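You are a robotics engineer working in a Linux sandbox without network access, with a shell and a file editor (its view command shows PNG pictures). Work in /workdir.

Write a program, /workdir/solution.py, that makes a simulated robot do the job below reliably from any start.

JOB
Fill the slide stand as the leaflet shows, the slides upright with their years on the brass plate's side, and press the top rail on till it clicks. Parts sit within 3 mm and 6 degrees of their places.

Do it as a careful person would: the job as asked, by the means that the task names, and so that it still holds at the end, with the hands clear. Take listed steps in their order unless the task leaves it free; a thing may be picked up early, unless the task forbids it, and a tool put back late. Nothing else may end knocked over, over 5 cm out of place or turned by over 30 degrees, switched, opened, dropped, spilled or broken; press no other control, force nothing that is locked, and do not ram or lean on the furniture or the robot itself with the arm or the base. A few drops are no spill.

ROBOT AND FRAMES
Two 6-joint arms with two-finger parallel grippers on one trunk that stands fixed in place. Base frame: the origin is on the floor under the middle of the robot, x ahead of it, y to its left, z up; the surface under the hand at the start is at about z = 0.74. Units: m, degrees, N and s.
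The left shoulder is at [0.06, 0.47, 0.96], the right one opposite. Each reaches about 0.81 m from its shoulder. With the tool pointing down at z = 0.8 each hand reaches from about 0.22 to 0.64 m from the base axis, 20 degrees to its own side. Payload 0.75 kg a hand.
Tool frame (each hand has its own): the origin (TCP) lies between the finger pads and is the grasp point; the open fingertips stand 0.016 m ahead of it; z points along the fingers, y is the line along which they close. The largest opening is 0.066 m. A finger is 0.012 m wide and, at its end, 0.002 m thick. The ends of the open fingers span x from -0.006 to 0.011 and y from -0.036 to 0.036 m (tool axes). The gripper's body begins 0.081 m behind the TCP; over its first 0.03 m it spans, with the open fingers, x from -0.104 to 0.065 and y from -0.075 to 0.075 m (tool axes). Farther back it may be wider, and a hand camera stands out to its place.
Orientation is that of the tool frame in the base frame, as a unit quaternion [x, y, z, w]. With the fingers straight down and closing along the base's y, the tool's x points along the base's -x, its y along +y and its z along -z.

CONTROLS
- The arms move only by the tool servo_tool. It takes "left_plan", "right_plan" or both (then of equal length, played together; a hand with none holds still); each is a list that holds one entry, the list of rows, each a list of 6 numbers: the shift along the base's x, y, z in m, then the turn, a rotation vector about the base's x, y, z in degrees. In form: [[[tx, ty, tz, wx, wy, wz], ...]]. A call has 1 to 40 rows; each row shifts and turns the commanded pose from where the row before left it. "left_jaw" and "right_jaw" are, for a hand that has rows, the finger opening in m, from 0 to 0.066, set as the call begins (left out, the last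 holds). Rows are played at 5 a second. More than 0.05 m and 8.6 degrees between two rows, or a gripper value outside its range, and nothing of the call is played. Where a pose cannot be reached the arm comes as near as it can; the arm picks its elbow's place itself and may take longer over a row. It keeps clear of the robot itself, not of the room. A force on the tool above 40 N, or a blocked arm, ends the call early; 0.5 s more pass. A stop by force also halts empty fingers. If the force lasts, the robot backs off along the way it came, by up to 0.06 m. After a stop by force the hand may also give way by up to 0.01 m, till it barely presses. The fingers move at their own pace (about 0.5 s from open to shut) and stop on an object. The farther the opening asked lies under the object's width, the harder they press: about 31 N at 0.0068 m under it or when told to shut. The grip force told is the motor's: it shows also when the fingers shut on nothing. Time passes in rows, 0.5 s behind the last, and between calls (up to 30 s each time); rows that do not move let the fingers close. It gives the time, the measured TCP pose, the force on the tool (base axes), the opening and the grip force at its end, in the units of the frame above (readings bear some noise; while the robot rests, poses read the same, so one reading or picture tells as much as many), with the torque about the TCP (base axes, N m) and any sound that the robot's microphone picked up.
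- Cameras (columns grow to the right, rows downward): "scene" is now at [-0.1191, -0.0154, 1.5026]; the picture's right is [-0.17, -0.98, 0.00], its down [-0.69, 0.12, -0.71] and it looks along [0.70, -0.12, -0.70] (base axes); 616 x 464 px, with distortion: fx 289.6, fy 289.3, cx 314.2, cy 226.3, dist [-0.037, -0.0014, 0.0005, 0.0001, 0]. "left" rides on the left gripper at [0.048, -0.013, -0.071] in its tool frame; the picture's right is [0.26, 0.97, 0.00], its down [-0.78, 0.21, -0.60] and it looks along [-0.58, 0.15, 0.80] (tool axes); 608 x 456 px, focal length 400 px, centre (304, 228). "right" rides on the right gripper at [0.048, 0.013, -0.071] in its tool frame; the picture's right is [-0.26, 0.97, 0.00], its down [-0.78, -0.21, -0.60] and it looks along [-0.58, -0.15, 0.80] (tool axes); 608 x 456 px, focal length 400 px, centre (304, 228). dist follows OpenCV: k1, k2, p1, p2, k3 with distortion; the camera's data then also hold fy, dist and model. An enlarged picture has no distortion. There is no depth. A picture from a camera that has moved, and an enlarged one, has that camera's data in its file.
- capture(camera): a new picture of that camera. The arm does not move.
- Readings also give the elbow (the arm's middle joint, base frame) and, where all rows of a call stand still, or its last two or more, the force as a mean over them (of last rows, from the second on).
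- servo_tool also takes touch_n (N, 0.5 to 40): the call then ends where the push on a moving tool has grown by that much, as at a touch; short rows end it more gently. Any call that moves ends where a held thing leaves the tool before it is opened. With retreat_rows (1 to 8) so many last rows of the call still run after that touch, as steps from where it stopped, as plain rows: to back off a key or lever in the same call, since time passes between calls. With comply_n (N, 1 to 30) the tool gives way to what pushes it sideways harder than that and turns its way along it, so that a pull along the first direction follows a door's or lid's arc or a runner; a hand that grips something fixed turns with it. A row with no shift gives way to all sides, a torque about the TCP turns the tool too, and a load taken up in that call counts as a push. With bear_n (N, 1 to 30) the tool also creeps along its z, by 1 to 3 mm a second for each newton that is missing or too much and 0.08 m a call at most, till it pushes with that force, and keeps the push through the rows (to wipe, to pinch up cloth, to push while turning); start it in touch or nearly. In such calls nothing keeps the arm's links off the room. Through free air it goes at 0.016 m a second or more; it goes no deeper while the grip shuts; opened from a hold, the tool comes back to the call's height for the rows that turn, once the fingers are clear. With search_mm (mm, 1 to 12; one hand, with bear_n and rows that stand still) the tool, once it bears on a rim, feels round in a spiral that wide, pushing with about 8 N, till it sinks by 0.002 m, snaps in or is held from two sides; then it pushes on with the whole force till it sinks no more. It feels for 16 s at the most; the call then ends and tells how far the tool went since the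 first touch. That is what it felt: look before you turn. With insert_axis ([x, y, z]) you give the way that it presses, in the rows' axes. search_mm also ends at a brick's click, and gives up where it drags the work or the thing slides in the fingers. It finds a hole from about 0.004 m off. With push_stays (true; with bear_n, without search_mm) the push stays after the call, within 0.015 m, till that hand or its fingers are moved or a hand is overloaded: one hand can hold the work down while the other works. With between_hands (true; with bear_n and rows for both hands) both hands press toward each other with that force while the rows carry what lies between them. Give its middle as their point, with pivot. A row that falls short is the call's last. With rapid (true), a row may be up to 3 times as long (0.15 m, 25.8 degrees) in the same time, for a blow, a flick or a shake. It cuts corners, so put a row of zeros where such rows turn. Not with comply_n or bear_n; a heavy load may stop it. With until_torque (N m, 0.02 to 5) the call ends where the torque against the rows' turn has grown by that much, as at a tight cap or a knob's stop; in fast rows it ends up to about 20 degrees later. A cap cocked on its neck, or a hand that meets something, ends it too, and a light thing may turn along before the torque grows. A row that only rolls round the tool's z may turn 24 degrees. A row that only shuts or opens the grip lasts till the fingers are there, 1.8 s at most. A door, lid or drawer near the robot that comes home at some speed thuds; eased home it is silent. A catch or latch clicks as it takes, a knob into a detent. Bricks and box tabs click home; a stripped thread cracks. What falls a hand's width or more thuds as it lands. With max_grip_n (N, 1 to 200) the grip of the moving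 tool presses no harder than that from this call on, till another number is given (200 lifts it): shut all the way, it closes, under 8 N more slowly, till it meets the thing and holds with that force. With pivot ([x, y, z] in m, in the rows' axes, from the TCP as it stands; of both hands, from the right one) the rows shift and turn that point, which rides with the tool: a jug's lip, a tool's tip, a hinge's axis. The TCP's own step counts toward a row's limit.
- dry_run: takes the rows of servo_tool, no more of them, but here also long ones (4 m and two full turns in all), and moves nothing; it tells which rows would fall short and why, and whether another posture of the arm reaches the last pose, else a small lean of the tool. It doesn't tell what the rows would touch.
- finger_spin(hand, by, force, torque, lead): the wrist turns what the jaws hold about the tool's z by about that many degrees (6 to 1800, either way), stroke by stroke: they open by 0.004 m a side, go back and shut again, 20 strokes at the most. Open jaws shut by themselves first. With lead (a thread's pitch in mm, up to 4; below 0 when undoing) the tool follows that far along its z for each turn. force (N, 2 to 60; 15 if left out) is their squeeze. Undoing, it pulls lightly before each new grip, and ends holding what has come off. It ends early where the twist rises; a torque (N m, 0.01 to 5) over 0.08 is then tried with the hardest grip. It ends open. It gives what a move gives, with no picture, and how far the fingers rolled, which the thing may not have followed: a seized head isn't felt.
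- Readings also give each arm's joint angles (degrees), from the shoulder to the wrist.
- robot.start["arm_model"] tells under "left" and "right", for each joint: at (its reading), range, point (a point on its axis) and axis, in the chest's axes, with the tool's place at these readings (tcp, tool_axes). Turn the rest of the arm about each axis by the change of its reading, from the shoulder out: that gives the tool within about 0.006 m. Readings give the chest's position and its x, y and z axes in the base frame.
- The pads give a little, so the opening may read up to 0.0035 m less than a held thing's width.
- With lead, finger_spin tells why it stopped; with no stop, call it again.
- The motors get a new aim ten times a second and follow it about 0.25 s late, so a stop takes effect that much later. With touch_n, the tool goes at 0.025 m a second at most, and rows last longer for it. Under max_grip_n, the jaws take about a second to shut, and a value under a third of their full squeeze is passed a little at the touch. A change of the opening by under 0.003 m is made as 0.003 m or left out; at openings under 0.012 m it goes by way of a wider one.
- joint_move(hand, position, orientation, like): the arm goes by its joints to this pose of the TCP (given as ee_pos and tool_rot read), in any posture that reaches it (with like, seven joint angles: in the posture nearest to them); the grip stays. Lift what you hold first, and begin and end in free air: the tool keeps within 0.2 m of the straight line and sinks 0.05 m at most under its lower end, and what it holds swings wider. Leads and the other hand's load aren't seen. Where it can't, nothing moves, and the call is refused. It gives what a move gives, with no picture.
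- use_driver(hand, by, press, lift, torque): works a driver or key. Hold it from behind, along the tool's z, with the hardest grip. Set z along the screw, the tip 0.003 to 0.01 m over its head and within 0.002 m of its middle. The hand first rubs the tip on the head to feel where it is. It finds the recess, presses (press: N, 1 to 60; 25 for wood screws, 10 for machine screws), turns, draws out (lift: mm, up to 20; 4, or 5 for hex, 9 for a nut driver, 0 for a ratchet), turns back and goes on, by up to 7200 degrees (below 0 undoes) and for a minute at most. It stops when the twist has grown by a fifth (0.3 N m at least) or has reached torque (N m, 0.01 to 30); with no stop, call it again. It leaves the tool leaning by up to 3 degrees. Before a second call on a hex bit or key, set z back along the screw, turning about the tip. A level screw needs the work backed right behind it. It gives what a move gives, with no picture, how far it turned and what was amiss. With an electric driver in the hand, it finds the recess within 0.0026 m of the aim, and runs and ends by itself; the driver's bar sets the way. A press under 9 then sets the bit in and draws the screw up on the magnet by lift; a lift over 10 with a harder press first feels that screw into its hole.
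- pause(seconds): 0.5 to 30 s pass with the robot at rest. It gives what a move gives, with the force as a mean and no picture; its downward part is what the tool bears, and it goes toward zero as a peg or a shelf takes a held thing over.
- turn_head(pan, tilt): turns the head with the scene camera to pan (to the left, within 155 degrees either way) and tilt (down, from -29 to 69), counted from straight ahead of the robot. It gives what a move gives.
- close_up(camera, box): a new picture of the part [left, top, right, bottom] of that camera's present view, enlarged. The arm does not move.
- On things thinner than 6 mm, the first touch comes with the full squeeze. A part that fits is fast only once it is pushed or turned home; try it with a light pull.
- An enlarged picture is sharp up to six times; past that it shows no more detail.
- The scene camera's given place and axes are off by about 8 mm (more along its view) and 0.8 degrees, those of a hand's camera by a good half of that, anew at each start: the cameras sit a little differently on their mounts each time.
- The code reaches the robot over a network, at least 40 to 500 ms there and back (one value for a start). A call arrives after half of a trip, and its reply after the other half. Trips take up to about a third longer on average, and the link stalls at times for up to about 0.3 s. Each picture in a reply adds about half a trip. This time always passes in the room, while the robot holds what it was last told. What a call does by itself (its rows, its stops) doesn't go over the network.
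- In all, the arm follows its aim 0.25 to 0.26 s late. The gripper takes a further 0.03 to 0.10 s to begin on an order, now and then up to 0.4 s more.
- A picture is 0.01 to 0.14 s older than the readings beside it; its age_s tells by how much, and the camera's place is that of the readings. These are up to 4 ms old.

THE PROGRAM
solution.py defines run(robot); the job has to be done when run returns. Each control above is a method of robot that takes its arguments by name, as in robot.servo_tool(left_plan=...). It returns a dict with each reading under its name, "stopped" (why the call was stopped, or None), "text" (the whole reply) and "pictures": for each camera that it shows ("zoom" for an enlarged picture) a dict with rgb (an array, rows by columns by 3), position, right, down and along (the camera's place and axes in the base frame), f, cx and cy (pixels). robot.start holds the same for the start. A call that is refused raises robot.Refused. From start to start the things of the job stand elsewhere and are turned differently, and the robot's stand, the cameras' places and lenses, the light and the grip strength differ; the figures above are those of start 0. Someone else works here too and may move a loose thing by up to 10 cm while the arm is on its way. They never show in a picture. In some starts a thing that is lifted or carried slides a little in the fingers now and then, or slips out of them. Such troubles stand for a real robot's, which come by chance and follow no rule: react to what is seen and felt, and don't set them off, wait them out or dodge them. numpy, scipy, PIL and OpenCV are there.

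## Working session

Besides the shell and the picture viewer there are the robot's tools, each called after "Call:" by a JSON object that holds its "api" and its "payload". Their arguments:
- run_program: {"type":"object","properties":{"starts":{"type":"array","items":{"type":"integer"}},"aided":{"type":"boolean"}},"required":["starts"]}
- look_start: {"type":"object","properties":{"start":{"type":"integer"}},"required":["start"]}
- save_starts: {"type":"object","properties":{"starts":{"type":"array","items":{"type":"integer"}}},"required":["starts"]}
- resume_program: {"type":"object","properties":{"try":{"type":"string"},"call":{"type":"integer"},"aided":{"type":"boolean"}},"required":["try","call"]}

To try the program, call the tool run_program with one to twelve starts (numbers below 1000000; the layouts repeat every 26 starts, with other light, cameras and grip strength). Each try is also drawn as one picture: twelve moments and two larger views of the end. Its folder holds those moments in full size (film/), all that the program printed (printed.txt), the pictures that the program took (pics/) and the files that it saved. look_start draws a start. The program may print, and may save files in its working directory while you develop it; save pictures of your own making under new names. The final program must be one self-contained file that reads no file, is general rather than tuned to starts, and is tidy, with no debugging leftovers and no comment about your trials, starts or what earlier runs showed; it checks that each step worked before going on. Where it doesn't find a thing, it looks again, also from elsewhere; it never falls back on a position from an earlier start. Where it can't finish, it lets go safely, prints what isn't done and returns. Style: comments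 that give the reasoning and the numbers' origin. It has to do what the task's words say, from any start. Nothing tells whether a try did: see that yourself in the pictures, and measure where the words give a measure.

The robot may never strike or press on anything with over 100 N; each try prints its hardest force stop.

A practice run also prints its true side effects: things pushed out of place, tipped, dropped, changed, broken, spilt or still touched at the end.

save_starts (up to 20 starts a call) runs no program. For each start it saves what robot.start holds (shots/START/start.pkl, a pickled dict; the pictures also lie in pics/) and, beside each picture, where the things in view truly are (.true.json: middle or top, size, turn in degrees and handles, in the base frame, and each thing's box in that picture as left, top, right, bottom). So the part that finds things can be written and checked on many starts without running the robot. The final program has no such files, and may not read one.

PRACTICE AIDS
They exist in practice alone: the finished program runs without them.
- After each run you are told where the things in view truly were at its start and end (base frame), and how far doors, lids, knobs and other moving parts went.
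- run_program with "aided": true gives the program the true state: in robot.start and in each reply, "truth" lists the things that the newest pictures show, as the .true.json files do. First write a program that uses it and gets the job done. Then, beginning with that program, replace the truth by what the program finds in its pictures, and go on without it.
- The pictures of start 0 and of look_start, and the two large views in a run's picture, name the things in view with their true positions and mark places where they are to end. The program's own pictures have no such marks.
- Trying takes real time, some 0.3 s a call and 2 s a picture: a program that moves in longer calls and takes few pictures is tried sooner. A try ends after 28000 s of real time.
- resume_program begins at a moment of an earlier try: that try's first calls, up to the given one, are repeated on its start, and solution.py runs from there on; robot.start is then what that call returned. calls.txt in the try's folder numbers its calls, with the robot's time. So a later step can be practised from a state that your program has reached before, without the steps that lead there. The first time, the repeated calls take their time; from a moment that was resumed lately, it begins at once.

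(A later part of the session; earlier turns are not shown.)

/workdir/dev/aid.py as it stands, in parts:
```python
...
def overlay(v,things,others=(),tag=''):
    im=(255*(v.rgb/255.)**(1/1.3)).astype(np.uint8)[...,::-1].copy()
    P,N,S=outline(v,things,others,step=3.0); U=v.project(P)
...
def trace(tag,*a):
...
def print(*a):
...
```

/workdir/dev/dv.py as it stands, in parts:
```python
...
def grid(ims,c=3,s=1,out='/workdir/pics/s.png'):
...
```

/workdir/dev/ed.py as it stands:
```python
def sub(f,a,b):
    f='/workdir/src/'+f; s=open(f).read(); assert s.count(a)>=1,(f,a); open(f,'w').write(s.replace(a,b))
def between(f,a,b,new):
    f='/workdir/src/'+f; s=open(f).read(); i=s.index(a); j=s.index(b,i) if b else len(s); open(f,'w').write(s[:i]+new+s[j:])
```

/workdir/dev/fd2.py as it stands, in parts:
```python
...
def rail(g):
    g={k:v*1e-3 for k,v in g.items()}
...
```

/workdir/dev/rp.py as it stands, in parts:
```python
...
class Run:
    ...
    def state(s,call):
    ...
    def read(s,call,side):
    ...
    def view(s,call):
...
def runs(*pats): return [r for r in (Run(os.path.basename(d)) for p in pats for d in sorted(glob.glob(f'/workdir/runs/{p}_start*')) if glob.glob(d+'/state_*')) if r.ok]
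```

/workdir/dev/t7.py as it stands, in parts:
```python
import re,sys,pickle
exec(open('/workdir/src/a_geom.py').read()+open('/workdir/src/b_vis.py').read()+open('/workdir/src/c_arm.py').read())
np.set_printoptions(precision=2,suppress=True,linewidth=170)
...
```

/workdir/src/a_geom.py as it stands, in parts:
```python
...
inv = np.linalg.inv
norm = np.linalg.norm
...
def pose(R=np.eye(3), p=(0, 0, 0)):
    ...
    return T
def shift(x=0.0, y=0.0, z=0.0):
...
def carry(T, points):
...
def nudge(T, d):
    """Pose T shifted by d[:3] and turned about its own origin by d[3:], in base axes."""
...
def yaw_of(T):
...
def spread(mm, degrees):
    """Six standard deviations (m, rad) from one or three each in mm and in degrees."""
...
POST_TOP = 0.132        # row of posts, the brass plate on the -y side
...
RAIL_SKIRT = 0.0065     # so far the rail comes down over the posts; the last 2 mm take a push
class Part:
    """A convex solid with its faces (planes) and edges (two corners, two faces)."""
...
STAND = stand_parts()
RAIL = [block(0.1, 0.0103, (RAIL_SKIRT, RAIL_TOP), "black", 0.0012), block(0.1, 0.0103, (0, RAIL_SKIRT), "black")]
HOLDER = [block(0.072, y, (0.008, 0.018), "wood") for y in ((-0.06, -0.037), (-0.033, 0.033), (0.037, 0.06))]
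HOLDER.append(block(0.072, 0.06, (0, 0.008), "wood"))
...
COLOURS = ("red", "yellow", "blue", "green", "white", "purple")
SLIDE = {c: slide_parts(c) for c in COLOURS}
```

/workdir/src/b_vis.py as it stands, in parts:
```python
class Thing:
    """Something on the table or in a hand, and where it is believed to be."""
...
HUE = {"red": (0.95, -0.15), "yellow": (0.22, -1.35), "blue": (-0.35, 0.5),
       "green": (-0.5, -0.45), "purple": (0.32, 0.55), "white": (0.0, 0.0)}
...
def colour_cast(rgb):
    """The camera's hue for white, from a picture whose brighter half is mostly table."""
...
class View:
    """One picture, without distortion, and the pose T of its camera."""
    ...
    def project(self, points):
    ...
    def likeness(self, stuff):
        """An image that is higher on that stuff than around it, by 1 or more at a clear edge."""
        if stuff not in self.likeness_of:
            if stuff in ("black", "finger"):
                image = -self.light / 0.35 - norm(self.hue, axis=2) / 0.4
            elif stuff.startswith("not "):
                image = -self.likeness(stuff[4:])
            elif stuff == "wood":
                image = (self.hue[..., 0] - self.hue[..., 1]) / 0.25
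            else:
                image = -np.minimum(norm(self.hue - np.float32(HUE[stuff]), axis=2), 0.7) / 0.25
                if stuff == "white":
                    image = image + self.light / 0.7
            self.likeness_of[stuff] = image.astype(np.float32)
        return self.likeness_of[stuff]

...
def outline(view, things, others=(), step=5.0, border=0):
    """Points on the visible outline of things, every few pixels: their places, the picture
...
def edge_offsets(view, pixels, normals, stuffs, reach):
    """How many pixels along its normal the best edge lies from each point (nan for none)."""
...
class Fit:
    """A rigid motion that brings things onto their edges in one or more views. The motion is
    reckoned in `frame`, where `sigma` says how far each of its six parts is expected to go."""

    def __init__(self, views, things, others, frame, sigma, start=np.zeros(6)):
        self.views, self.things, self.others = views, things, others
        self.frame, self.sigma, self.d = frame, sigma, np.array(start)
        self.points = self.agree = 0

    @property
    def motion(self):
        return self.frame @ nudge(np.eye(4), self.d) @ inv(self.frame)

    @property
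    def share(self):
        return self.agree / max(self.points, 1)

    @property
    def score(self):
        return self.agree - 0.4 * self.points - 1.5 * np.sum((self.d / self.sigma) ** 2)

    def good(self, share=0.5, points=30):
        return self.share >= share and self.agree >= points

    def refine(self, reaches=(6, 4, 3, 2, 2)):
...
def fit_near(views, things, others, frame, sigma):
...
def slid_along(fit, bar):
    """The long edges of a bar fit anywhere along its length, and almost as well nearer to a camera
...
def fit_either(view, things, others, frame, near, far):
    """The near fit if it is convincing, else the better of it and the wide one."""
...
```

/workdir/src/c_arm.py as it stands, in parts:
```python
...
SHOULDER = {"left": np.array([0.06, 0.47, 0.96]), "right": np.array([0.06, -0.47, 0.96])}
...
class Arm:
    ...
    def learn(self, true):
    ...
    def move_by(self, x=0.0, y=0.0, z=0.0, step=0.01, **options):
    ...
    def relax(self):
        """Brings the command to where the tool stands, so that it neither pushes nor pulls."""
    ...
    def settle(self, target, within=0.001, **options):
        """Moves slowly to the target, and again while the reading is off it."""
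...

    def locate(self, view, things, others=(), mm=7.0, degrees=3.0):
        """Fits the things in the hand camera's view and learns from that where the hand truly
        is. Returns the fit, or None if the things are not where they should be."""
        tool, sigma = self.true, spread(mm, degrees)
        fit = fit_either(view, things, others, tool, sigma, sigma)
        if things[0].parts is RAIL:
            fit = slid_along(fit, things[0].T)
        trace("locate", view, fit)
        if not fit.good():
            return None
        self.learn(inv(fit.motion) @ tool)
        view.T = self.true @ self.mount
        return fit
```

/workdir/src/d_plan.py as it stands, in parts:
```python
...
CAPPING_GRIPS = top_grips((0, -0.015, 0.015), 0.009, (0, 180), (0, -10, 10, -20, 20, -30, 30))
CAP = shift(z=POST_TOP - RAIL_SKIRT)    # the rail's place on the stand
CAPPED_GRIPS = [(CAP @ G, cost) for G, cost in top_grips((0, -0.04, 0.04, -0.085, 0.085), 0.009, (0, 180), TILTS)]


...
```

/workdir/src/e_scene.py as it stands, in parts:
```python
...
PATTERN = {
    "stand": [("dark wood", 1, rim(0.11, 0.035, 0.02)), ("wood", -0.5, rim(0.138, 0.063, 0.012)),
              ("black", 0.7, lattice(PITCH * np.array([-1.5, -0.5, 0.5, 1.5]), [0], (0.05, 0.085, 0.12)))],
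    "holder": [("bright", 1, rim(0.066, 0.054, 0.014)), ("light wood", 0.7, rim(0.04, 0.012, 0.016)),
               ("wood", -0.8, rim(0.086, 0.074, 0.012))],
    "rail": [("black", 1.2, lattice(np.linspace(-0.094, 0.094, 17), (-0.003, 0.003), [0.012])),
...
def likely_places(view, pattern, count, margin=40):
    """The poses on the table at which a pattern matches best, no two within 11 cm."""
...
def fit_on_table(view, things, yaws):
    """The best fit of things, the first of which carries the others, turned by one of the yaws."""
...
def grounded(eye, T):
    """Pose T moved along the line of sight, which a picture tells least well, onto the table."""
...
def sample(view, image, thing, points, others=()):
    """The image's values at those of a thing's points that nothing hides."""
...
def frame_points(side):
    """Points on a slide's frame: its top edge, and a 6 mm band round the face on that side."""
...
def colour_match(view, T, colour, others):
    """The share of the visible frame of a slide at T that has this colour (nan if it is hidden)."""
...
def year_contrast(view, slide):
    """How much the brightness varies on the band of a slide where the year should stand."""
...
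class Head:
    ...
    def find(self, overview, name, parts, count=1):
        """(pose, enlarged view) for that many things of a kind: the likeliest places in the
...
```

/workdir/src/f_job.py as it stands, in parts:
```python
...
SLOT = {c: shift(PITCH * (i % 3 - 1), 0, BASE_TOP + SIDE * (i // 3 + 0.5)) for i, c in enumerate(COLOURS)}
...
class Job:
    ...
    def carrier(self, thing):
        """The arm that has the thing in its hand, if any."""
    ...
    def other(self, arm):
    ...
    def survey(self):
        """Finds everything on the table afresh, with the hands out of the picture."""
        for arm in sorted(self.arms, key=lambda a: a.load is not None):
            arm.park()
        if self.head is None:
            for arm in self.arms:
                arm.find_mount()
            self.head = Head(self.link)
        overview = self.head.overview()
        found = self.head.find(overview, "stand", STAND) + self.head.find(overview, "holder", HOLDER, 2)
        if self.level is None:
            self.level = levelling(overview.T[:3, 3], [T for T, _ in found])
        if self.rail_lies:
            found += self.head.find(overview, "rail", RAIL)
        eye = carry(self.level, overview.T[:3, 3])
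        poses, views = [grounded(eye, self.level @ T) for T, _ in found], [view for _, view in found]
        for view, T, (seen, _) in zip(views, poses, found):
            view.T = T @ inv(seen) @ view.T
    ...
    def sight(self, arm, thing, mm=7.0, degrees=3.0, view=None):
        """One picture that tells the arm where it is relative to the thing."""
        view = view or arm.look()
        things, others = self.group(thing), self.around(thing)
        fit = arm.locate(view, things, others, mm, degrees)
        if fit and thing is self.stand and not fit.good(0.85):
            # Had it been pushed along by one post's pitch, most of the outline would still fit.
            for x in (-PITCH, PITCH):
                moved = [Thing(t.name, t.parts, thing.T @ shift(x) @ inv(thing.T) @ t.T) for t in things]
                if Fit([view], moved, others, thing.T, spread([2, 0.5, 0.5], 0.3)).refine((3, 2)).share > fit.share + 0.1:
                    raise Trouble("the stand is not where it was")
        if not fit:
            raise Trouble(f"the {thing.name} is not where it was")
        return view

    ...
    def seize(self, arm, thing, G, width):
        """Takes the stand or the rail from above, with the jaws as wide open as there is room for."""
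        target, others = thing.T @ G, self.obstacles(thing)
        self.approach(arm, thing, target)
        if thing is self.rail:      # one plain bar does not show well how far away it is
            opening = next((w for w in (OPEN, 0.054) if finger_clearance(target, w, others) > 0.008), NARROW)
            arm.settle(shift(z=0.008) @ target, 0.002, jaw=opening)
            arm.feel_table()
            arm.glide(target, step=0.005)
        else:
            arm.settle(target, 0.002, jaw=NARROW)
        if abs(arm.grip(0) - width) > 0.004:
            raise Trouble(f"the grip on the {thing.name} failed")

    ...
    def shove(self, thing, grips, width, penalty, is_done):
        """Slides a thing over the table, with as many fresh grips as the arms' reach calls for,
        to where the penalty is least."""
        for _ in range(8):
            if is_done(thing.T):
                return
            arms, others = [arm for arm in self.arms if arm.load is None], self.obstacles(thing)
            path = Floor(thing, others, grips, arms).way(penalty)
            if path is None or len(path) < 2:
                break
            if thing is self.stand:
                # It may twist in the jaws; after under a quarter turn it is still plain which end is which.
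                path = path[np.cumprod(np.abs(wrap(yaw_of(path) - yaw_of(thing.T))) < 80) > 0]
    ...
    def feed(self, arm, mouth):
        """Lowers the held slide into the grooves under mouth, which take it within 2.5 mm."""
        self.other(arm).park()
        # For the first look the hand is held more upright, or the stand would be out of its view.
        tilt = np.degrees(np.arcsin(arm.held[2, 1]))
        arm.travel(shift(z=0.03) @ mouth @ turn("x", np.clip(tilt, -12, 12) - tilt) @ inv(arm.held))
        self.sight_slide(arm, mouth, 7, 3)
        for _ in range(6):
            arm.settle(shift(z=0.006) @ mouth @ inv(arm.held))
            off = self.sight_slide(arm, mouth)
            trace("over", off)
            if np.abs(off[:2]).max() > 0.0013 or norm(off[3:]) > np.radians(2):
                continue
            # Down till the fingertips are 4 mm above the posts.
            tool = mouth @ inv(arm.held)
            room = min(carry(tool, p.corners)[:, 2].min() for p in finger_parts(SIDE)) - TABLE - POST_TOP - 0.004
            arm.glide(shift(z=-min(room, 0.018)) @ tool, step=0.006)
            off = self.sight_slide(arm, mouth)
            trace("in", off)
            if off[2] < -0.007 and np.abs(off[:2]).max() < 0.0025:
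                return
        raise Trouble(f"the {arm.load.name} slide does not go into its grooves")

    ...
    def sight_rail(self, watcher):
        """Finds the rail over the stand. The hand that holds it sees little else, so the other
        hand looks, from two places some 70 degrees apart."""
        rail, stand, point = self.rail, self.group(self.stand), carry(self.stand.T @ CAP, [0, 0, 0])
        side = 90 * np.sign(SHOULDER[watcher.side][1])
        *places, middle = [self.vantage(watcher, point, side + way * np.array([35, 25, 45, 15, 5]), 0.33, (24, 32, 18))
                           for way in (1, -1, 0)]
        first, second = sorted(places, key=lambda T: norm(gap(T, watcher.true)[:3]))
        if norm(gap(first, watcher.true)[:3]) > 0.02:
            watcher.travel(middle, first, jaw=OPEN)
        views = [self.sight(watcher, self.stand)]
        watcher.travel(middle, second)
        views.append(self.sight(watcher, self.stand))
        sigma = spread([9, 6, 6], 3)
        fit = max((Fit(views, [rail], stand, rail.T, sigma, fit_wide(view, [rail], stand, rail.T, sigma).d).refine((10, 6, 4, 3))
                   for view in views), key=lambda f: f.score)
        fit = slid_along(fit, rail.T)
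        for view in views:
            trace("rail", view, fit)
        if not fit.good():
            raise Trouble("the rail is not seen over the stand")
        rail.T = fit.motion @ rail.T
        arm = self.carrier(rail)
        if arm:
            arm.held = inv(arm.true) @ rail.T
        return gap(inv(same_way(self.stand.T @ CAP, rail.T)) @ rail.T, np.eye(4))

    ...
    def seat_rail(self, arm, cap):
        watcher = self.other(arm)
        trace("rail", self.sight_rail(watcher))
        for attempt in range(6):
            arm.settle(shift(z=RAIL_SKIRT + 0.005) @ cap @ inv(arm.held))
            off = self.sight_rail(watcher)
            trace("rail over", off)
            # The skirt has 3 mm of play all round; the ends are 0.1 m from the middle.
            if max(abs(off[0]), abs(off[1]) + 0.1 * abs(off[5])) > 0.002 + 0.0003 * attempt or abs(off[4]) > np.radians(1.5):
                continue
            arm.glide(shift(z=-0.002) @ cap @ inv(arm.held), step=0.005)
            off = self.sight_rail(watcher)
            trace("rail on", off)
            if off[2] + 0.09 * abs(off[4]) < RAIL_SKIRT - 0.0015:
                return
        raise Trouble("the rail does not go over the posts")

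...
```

```bash
cd /workdir/dev; cat > p.py <<'EOF'
from ed import *
sub('b_vis.py','''    @property
    def score(self):
        return self.agree - 0.4 * self.points - 1.5 * np.sum((self.d / self.sigma) ** 2)
''','''    @property
    def support(self):
        return self.agree - 0.4 * self.points

    @property
    def score(self):
        return self.support - 1.5 * np.sum((self.d / self.sigma) ** 2)
''')
between('c_arm.py','    def locate(',None,'''    def locate(self, view, things, others=(), mm=7.0, degrees=3.0):
        """Fits the things in the hand camera's view and learns from that where the hand truly
        is. Returns the fit, or None if the things are not where they should be."""
        tool, bar = self.true, things[0].parts is RAIL
        # A plain bar looks much the same when rolled about its length, so that turn is held fixed.
        frame, free = pose(things[0].T[:3, :3], tool[:3, 3]), np.r_[1, 1, 1, 0.1 if bar else 1, 1, 1]
        fit = fit_either(view, things, others, frame, free * spread(mm, degrees), free * spread(7, 3))
        if bar:
            fit = slid_along(fit, things[0].T)
        trace("locate", view, fit)
        if not fit.good():
            return None
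        self.learn(inv(fit.motion) @ tool)
        view.T = self.true @ self.mount
        return fit
''')
sub('c_arm.py','''        for _ in range(8):
            self.move_by(z=-0.004''','''        for _ in range(12):
            self.move_by(z=-0.004''')
sub('f_job.py','arm.settle(shift(z=0.008) @ target, 0.002, jaw=opening)','arm.settle(shift(z=0.022) @ target, 0.002, jaw=opening)')
sub('f_job.py','''                if Fit([view], moved, others, thing.T, spread([2, 0.5, 0.5], 0.3)).refine((3, 2)).share > fit.share + 0.1:''',
'''                if Fit([view], moved, others, thing.T, spread([2, 0.5, 0.5], 0.3)).refine((3, 2)).support > fit.support + 10:''')
sub('f_job.py','''        side = 90 * np.sign(SHOULDER[watcher.side][1])
''','''        side, arm = 90 * np.sign(SHOULDER[watcher.side][1]), self.other(watcher)
        arm.relax()     # or it would creep on between the two pictures
''')
sub('f_job.py','''        arm = self.carrier(rail)
        if arm:
            arm.held = inv(arm.true) @ rail.T
''','''        arm.held = inv(arm.true) @ rail.T
''')
sub('f_job.py','''        found = self.head.find(overview, "stand", STAND) +''','''        found = self.head.find(overview, "stand", STAND + ON_TOP * self.capped) +''')
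sub('d_plan.py','''CAP = shift(z=POST_TOP - RAIL_SKIRT)    # the rail's place on the stand
''','')
sub('a_geom.py','''HOLDER = [block''','''CAP = shift(z=POST_TOP - RAIL_SKIRT)    # the rail's place on the stand
ON_TOP = [Part(carry(CAP, part.corners), part.stuff) for part in RAIL]
HOLDER = [block''')
sub('f_job.py','''        for _ in range(6):
            arm.settle(shift(z=0.006) @ mouth''','''        for attempt in range(6):
            arm.settle(shift(z=0.006) @ mouth''')
sub('f_job.py','np.abs(off[:2]).max() > 0.0013 or','np.abs(off[:2]).max() > 0.0013 + 0.00015 * attempt or')
EOF
python3 p.py; cd ..; python3 dev/build.py aid.py e8.py; cd dev; cat t11.py | head -30; cat dv.py | head -60; ls ../runs/019_start109/pics | tail -20
```

```text
exec(open('dv.py').read())
def readings(run):
    out={}; cur=None; last={}
    for l in open(glob.glob(f'/workdir/runs/{run}*/texts.txt')[0]):
        if l.startswith('--- '): cur=int(l.split()[1]); last=dict(last); out[cur]=last
        m=re.match(r'(\w+_[\w ]+): (\[.*\]|[-\d.]+)$',l.strip())
        if m: last[m.group(1)]=np.array(json.loads(m.group(2)))
    return out
if __name__=='__main__':
    run,side=sys.argv[1:3]; R=readings(run)
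    for l in open(glob.glob(f'/workdir/runs/{run}*/log.txt')[0]):
        m=re.match(r'\s*(\d+) rail( over| on|) \[(.*)\]',l)
        if m:
            r=R[int(m.group(1))]; T=pose(Rotation.from_quat(r[side+'_tool_rot']).as_matrix(),r[side+'_ee_pos'])
            if 'T0' not in globals(): T0=T; F=turn('z',float(sys.argv[3]))[:3,:3]
            d=gap(T,T0); d=mmdeg(np.r_[F.T@d[:3],F.T@d[3:]]).round(1); off=np.array(m.group(3).split(),float)
            print(m.group(1),m.group(2).ljust(5),'read',d,'seen',off,'diff',(off-d).round(1),np.delete(r[side+'_joint angles'],2))
import json,glob,pickle,time,sys
for _f in sorted(glob.glob('/workdir/src/[a-y]_*.py')): exec(compile(open(_f).read(),_f,'exec'))
from layouts import layout
np.set_printoptions(precision=4,suppress=True,linewidth=170)
def pic(f):
    p=json.load(open(f.replace('.png','.json'))); p['rgb']=cv2.imread(f)[...,::-1].copy(); return p
def rp(run,i): return pic(glob.glob(f'/workdir/runs/{run}*/pics/{i:03d}_*.png')[0])
def start(s): return pickle.load(open(f'/workdir/shots/{s}/start.pkl','rb'))
def mmdeg(d): return np.r_[d[:3]*1e3,np.degrees(d[3:])].round(2)
def overlay(v,things,others=(),gain=1.3):
    im=(255*(v.rgb/255.)**(1/gain)).astype(np.uint8)[...,::-1].copy()
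    P,N,S=outline(v,things,others,step=3.0); U=v.project(P)
    for u in U[v.shows(U)].round().astype(int): im[u[1],u[0]]=(0,255,0)
    return im[:456,:608]
def grid(ims,c=3,s=1,out='/workdir/pics/s.png'):
    ims=[cv2.resize(i,None,fx=s,fy=s,interpolation=cv2.INTER_AREA) if s!=1 else i for i in ims]
    while len(ims)%c: ims.append(np.zeros_like(ims[0]))
    cv2.imwrite(out,np.vstack([np.hstack(ims[i:i+c]) for i in range(0,len(ims),c)]))
304_zoom.json
304_zoom.png
305_zoom.json
305_zoom.png
306_zoom.json
306_zoom.png
307_zoom.json
307_zoom.png
310_right.json
310_right.png
312_right.json
312_right.png
321_zoom.json
321_zoom.png
322_zoom.json
322_zoom.png
323_zoom.json
323_zoom.png
324_zoom.json
324_zoom.png
```

```bash
cd /workdir/dev; cat > t22.py <<'EOF'
import os
os.environ['OMP_NUM_THREADS']=os.environ['OPENBLAS_NUM_THREADS']='1'
exec(open('rp.py').read())
trace=lambda *a:None
import multiprocessing as mp
S=[]
for r in runs('018','019'):
    capped=False
    for i,l in enumerate(r.log):
        if 'snap' in l: capped=True
        if capped and 'survey stand' in l and 'survey stand' not in r.log[i-1]: S.append((r.name,int(l.split()[0]),l))
def one(a):
    name,call,l=a; r=Run(name); st=r.state(call); ov=pic(r.pics[call-1]); cast=colour_cast(ov['rgb']); ov=View(ov,cast)
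    T,_=likely_places(ov,PATTERN['stand'],1)[0]; v=View(pic(r.pics[call]),cast); out=[]
    for parts in (STAND,STAND+ON_TOP):
        f=fit_on_table(v,[Thing('s',parts,T)],(0,15,-15)); U=grounded(carry(st['level'],ov.T[:3,3]),st['level']@f.motion@f.things[0].T); out.append(f'{f.share:.2f}/{f.points} {U[:2,3].round(3)} {yaw_of(U):.0f}')
    t=[x for x in r.log if 'surveyed' in x and int(x.split()[0])>=call]
    return name,call,out,t and t[0].split('truth')[1][:28],overlay(v,[Thing('s',parts,f.motion@f.things[0].T)])
with mp.Pool(2) as p: out=p.map(one,S)
for o in out: print(*o[:4])
grid([o[4] for o in out if '109' in o[0]][:4],2,0.8)
EOF
python3 t22.py
```

```text
019_start106 242 ['0.56/487 [0.421 0.108] 63', '0.74/546 [0.421 0.108] 63']  stand [0.425 0.099] -118 ra
019_start107 246 ['0.58/455 [ 0.345 -0.126] 103', '0.78/530 [ 0.345 -0.126] 103']  stand [ 0.354 -0.129] 103 r
019_start108 270 ['0.55/489 [0.453 0.112] 98', '0.70/569 [0.454 0.112] 98']  stand [0.46  0.096] -83 rai
019_start109 264 ['0.52/269 [ 0.473 -0.01 ] 7', '0.84/265 [ 0.474 -0.011] 7']  stand [ 0.465 -0.017] 7 rai
019_start109 268 ['0.58/265 [ 0.474 -0.01 ] 7', '0.83/265 [ 0.474 -0.011] 7']  stand [ 0.465 -0.017] 7 rai
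019_start109 284 ['0.62/434 [ 0.559 -0.013] 42', '0.81/467 [ 0.559 -0.013] 42']  stand [ 0.55 -0.02] 41 rail
019_start110 240 ['0.66/518 [0.577 0.11 ] 113', '0.78/617 [0.576 0.11 ] 114']  stand [0.58  0.103] -66 rai
019_start111 425 ['0.61/314 [0.465 0.028] 7', '0.73/363 [0.465 0.028] 7']  stand [0.47  0.033] -173 ra
019_start111 440 ['0.63/417 [0.579 0.036] 72', '0.75/489 [0.577 0.036] 72']  stand [0.583 0.042] -108 ra
019_start112 291 ['0.62/629 [0.572 0.034] 87', '0.74/714 [0.573 0.034] 87']  stand [0.567 0.037] 87 rail
```

View /workdir/pics/s.png

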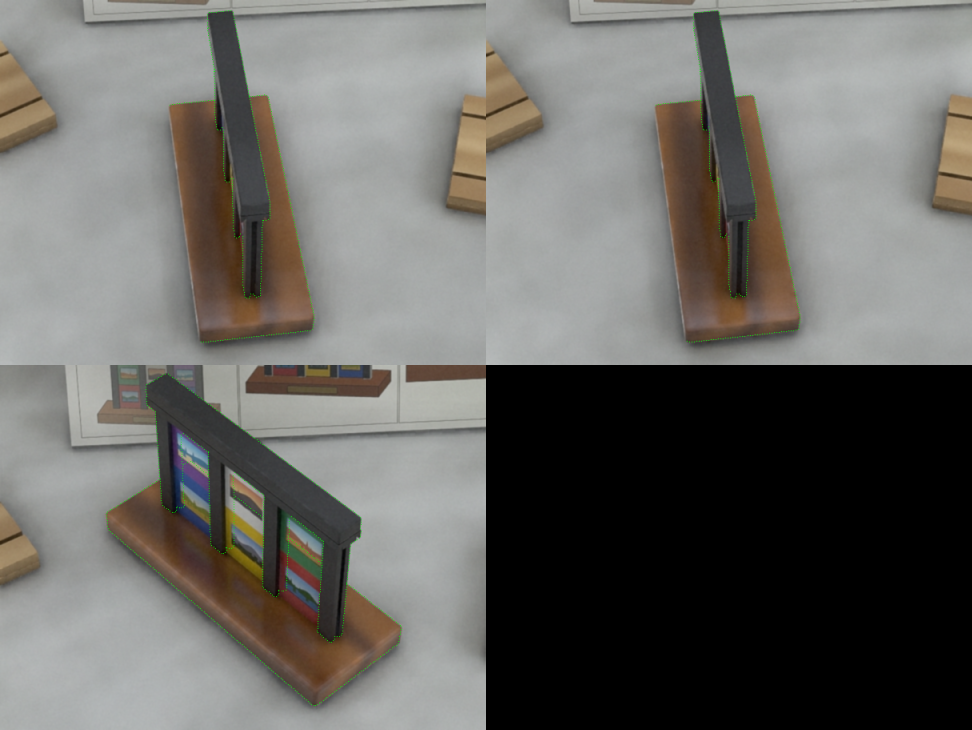

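```bash
cd /workdir/dev; cat > t23.py <<'EOF'
import os
os.environ['OMP_NUM_THREADS']=os.environ['OPENBLAS_NUM_THREADS']='1'
exec(open('rp.py').read())
trace=lambda *a:None
import multiprocessing as mp
S=[(r.name,int(l.split()[0]),l.split()[3]) for r in runs('018','019') for l in r.log if ' seated ' in l]
def one(a):
    name,call,c=a; r=Run(name); st=r.state(call); v=r.view(call); T=st['stand']
    arm=[x for x in st['arms'] if x['side']==v.side][0]; v.T=nudge(*arm['errors'][-1])@v.mount
    grp=[Thing('stand',STAND,T)]+[Thing(k,SLIDE[k],T@SLOT[k]) for k in st['placed'] if k!=c]; out=[]
    nxt=[k for k in COLOURS if k not in st['placed']]
    for k,dz in ((c,0),(c,-0.004),(c,-0.012),(nxt[0] if nxt else None,0)):
        if k is None: out.append([np.nan]*5); continue
        s=Thing(k,SLIDE[k],T@shift(z=dz)@SLOT[k]); oth=grp+[Thing(c,SLIDE[c],T@SLOT[c])]*(k!=c)
        f=fit_near([v],[s],oth,s.T,spread(1,1)); out.append([f.share,f.points,1e3*f.d[2],colour_match(v,s.T,k,oth),year_contrast(v,s)])
    return name,call,c,np.array(out),nxt[:1]
with mp.Pool(2) as p: out=p.map(one,S)
A=np.array([o[3] for o in out])
for i,n in enumerate(('there','4 high','12 high','absent')): print(n); print(np.nanpercentile(A[:,i],(0,3,10,50,90,97,100),axis=0).T.round(2))
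for o in out:
    if o[3][0,0]<0.75 or o[3][0,3]<0.6 or not o[3][0,4]>0.3 or abs(o[3][0,2])>1.2: print(o[:3],o[3][0].round(2))
print('absent')
for o in out:
    if o[3][3,0]>0.45: print(o[:3],o[4],o[3][3].round(2))
EOF
python3 t23.py
```

```text
there
[[ 0.23  0.42  0.54  0.98  1.    1.    1.  ]
 [44.   51.65 55.   56.   57.   58.15 59.  ]
 [-1.41 -0.43 -0.13  0.09  0.25  0.49  1.2 ]
 [ 0.42  0.54  0.73  0.98  1.    1.    1.  ]
 [ 0.03  0.34  0.38  0.53  0.69  0.77  0.85]]
4 high
[[ 0.16  0.35  0.46  0.88  1.    1.    1.  ]
 [41.   41.   43.   43.   44.   44.   56.  ]
 [ 0.18  0.6   0.94  2.25  2.49  2.54  3.06]
 [ 0.43  0.53  0.58  0.76  0.91  1.    1.  ]
 [ 0.04  0.26  0.33  0.51  0.63  0.73  0.79]]
12 high
[[ 0.08  0.1   0.12  0.2   0.35  0.49  0.5 ]
 [39.   40.   41.   48.   56.   56.   57.  ]
 [-1.23 -1.01 -0.9  -0.38  0.02  0.23  0.94]
 [ 0.35  0.42  0.47  0.58  0.83  0.92  1.  ]
 [ 0.03  0.05  0.06  0.09  0.13  0.18  0.19]]
absent
[[ 0.    0.    0.    0.    0.24  0.29  0.33]
 [ 0.    0.    0.   52.   59.   60.   60.  ]
 [-0.19 -0.13 -0.    0.    1.19  1.36  1.45]
 [ 0.    0.    0.    0.    0.75  0.82  1.  ]
 [ 0.02  0.02  0.02  0.06  0.25  0.97  1.24]]
('018_start101', 81, 'red') [ 0.98 55.   -0.05  0.93   nan]
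('018_start101', 103, 'yellow') [ 0.62 56.    0.18  0.8   0.53]
('018_start101', 139, 'green') [ 1.   56.    0.11  1.     nan]
('018_start101', 160, 'white') [ 0.93 57.    0.16  1.     nan]
('018_start102', 97, 'yellow') [ 0.61 56.    0.15  0.8    nan]
('018_start102', 116, 'blue') [ 1.   56.    0.24  1.     nan]
('018_start102', 181, 'purple') [ 1.   57.    0.02  1.     nan]
('018_start103', 55, 'red') [ 1.   56.   -0.1   0.91   nan]
('018_start103', 80, 'yellow') [ 0.52 56.    0.03  0.78  0.45]
('018_start103', 120, 'green') [ 1.   56.    0.35  0.98   nan]
('018_start103', 142, 'white') [ 0.98 56.    0.12  1.     nan]
('018_start104', 87, 'red') [ 0.95 56.   -0.01  0.93   nan]
('018_start104', 106, 'yellow') [ 0.55 56.   -0.02  0.67  0.41]
('018_start104', 143, 'green') [ 0.98 56.    0.32  1.     nan]
('018_start104', 160, 'white') [ 0.93 56.    0.33  1.     nan]
('018_start105', 71, 'yellow') [ 0.75 57.   -0.19  0.8    nan]
('018_start105', 88, 'blue') [ 1.   56.    0.04  1.     nan]
('018_start105', 144, 'purple') [ 1.   56.    0.04  1.     nan]
('018_start106', 102, 'yellow') [ 0.49 57.    0.1   0.73  0.42]
('018_start106', 122, 'blue') [ 0.98 55.   -0.07  0.89   nan]
('018_start106', 202, 'purple') [ 0.96 56.    0.16  0.96   nan]
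('018_start12', 65, 'yellow') [ 0.55 53.    0.4   0.77  0.37]
('018_start12', 123, 'white') [ 0.91 57.    0.31  1.     nan]
('018_start21', 70, 'yellow') [ 0.57 44.   -0.43  0.56   nan]
('018_start21', 88, 'blue') [ 0.98 56.   -0.03  0.78   nan]
('018_start21', 155, 'purple') [ 1.   56.    0.1   0.96   nan]
('019_start106', 90, 'yellow') [ 0.43 56.   -0.    0.71  0.47]
('019_start106', 108, 'blue') [ 0.95 55.    0.1   0.67   nan]
('019_start106', 175, 'purple') [ 0.98 56.    0.48  0.84   nan]
('019_start107', 91, 'yellow') [ 0.55 55.   -0.17  0.73   nan]
('019_start107', 195, 'purple') [ 0.93 56.    0.03  1.     nan]
('019_start108', 113, 'yellow') [ 0.49 57.    0.11  0.8   0.51]
('019_start108', 136, 'blue') [ 0.98 55.    1.05  1.     nan]
('019_start108', 202, 'purple') [ 1.   56.    0.14  1.     nan]
('019_start109', 101, 'yellow') [ 0.54 56.    0.16  0.89  0.46]
('019_start109', 120, 'blue') [ 1.   56.   -0.02  1.     nan]
('019_start109', 214, 'purple') [ 1.   56.    0.05  0.98   nan]
('019_start110', 94, 'yellow') [ 0.43 44.   -1.32  0.42   nan]
('019_start110', 116, 'blue') [ 0.86 56.    0.09  0.45   nan]
('019_start110', 191, 'purple') [ 1.   56.   -0.46  0.76   nan]
('019_start111', 86, 'red') [ 1.   56.   -0.09  0.96   nan]
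('019_start111', 107, 'yellow') [ 0.38 56.    0.21  0.69  0.33]
('019_start111', 158, 'green') [ 1.   56.    0.25  1.     nan]
('019_start111', 178, 'white') [ 0.95 57.   -0.14  1.     nan]
('019_start112', 130, 'red') [ 1.   56.    0.06  0.98   nan]
('019_start112', 152, 'yellow') [ 0.54 56.   -0.08  0.73  0.48]
('019_start112', 189, 'green') [ 0.91 57.    0.02  1.     nan]
('019_start112', 206, 'white') [ 1.   57.    0.09  1.     nan]
('019_start21', 92, 'yellow') [ 0.34 44.   -1.41  0.47   nan]
('019_start21', 110, 'blue') [ 1.   55.    0.09  0.84   nan]
('019_start21', 199, 'white') [ 0.23 56.    1.2   0.82  0.03]
('019_start21', 217, 'purple') [ 1.   57.    0.02  0.96   nan]
absent
```

```bash
cd /workdir/dev; cat > t24.py <<'EOF'
exec(open('rp.py').read())
trace=lambda *a:None
ims=[]
for name,call,c in (('019_start21',92,'yellow'),('019_start111',107,'yellow'),('019_start110',94,'yellow'),('019_start106',90,'yellow'),('019_start110',116,'blue'),('019_start21',199,'white')):
    r=Run(name); st=r.state(call); v=r.view(call); T=st['stand']
    arm=[x for x in st['arms'] if x['side']==v.side][0]; v.T=nudge(*arm['errors'][-1])@v.mount
    grp=[Thing('stand',STAND,T)]+[Thing(k,SLIDE[k],T@SLOT[k]) for k in st['placed'] if k!=c]
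    s=Thing(c,SLIDE[c],T@SLOT[c]); P,N,S=outline(v,[s],grp); U=v.project(P); o=edge_offsets(v,U,N,S,3)
    m=v.project(s.T[:3,3]).astype(int); im=(255*(v.rgb/255.)**(1/1.3)).astype(np.uint8)[...,::-1]; im=cv2.resize(im[m[1]-55:m[1]+55,m[0]-55:m[0]+55],None,fx=4,fy=4,interpolation=cv2.INTER_CUBIC)
    for u,k in zip(U,o): cv2.circle(im,tuple(((u-m+55.5)*4).astype(int).tolist()),2,(0,255,0) if abs(k)<1 else (0,0,255) if np.isnan(k) else (255,0,0),-1)
    ims.append(im); print(c,np.median(sample(v,v.hue,s,frame_points(np.sign(carry(inv(s.T),v.T[:3,3])[1])),grp),0))
grid(ims,3,0.9)
EOF
python3 t24.py
```

```text
yellow [ 0.1884 -0.8151]
yellow [ 0.2033 -1.0559]
yellow [ 0.2058 -0.8149]
yellow [ 0.1889 -1.0754]
blue [-0.0239  0.3916]
white [ 0.0033 -0.0141]
```

View /workdir/pics/s.png

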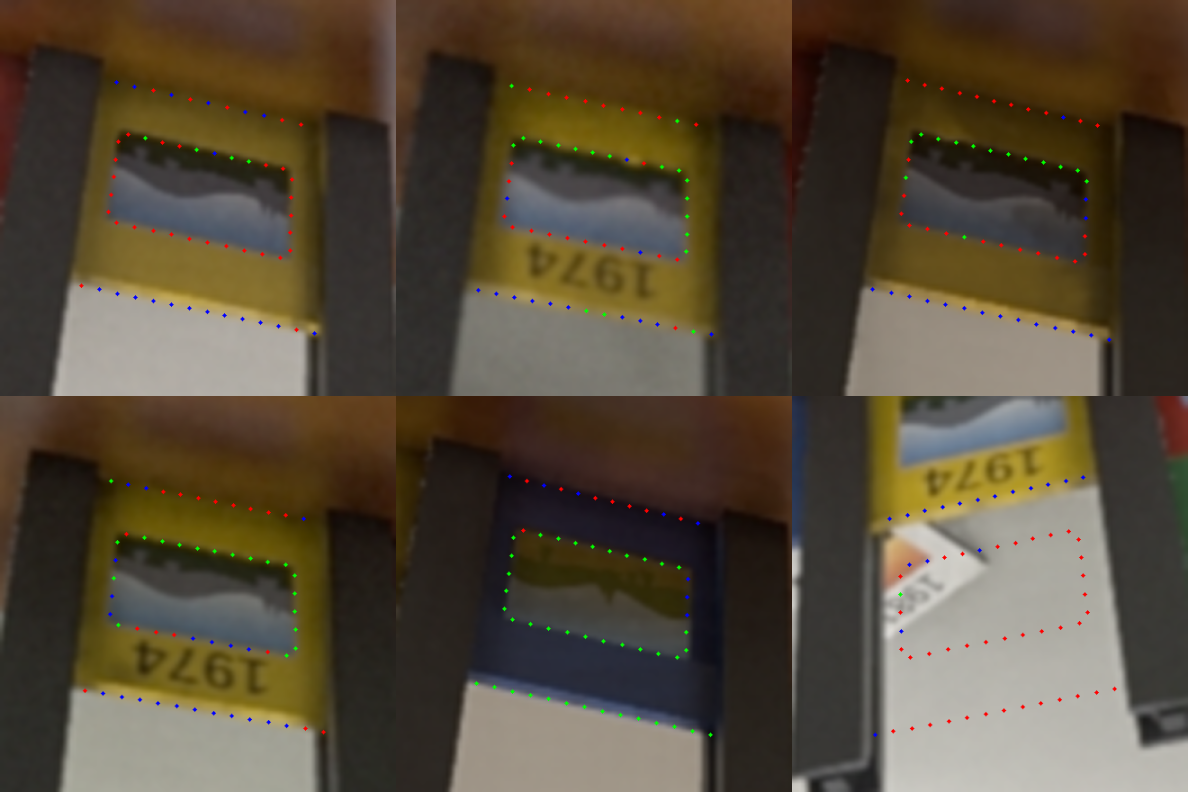

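```bash
cd /workdir/dev; cat > p.py <<'EOF'
from ed import *
sub('b_vis.py','''                image = -np.minimum(norm(self.hue - np.float32(HUE[stuff]), axis=2), 0.7) / 0.25
''','''                hue = np.float32(HUE[stuff])
                image = -np.minimum(norm(self.hue - hue, axis=2), max(0.7, norm(hue))) / 0.25
''')
EOF
python3 p.py; sed -i 's/or not o\[3\]\[0,4\]>0.3/or o[3][0,4]<0.3/' t23.py; python3 t23.py
```

```text
there
[[ 0.23  0.77  0.82  0.98  1.    1.    1.  ]
 [52.   54.   55.   56.   57.   58.15 59.  ]
 [-0.46 -0.18 -0.13  0.09  0.27  0.49  1.2 ]
 [ 0.42  0.54  0.73  0.98  1.    1.    1.  ]
 [ 0.03  0.34  0.38  0.53  0.69  0.77  0.85]]
4 high
[[ 0.16  0.45  0.49  0.88  1.    1.    1.  ]
 [40.   41.   43.   43.   44.   44.   56.  ]
 [ 0.18  0.81  0.97  2.28  2.49  2.54  3.06]
 [ 0.43  0.53  0.58  0.76  0.91  1.    1.  ]
 [ 0.04  0.26  0.33  0.51  0.63  0.73  0.79]]
12 high
[[ 0.08  0.1   0.11  0.22  0.35  0.49  0.5 ]
 [39.   40.   41.   48.   56.   56.   57.  ]
 [-1.23 -1.01 -0.92 -0.4   0.02  0.23  0.94]
 [ 0.35  0.42  0.47  0.58  0.83  0.92  1.  ]
 [ 0.03  0.05  0.06  0.09  0.13  0.18  0.19]]
absent
[[ 0.    0.    0.    0.02  0.24  0.29  0.33]
 [ 0.    0.    0.   52.   59.   60.   60.  ]
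 [-0.88 -0.47 -0.12  0.    1.19  1.36  1.45]
 [ 0.    0.    0.    0.    0.75  0.82  1.  ]
 [ 0.02  0.02  0.02  0.06  0.25  0.97  1.24]]
('018_start21', 70, 'yellow') [ 0.98 52.   -0.36  0.56   nan]
('019_start110', 94, 'yellow') [ 0.8  56.    0.03  0.42   nan]
('019_start110', 116, 'blue') [ 0.86 56.    0.09  0.45   nan]
('019_start21', 92, 'yellow') [ 0.69 55.   -0.17  0.47   nan]
('019_start21', 199, 'white') [ 0.23 56.    1.2   0.82  0.03]
absent
```

```bash
cd /workdir; for p in "fell short" "was blocked"; do for f in $(grep -l "TROUBLE.*$p" runs/01[89]*/log.txt); do echo == $f; grep -B5 -A2 "TROUBLE.*$p" $f | cut -c1-180; done; done; grep -h "survey stand" runs/01[89]*/log.txt | awk '{split($5,a,"/"); print a[1]}' | sort | head -20 | tr '\n' ' '
```

```text
== runs/018_start106/log.txt
319 ov174 survey holder 0.99/197 [ -0.9 -14.9 -12.8   0.7  -1.    2.6]
319 surveyed stand [0.315 0.103] -50 holder [0.399 0.364] -121 holder [ 0.438 -0.192] -101 | truth stand [0.334 0.096] -50 rail [0.263 0.42 ] 178
322 ov175 locate stand 0.77/311 [ 2.2 -6.  -1.  -0.   0.   0.1]
   STOP 323 stopped in row 12 (left hand): the arm was blocked; the commanded pose is now the measured one
323 TROUBLE the right arm was stopped: stopped in row 12 (left hand): the arm was blocked; the commanded pose is now the measured one
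324 TROUBLE the left arm fell short of its aim
325 TROUBLE the left arm fell short of its aim
== runs/018_start106/log.txt
318 ov173 survey holder 0.95/214 [ 5.  -0.9 -2.2  0.8 -0.7  2.7]
319 ov174 survey holder 0.99/197 [ -0.9 -14.9 -12.8   0.7  -1.    2.6]
319 surveyed stand [0.315 0.103] -50 holder [0.399 0.364] -121 holder [ 0.438 -0.192] -101 | truth stand [0.334 0.096] -50 rail [0.263 0.42 ] 178
322 ov175 locate stand 0.77/311 [ 2.2 -6.  -1.  -0.   0.   0.1]
   STOP 323 stopped in row 12 (left hand): the arm was blocked; the commanded pose is now the measured one
323 TROUBLE the right arm was stopped: stopped in row 12 (left hand): the arm was blocked; the commanded pose is now the measured one
324 TROUBLE the left arm fell short of its aim
325 TROUBLE the left arm fell short of its aim
0.29 0.35 0.52 0.55 0.56 0.58 0.58 0.61 0.62 0.62 0.63 0.65 0.65 0.65 0.66 0.66 0.66 0.66 0.67 0.67 
```

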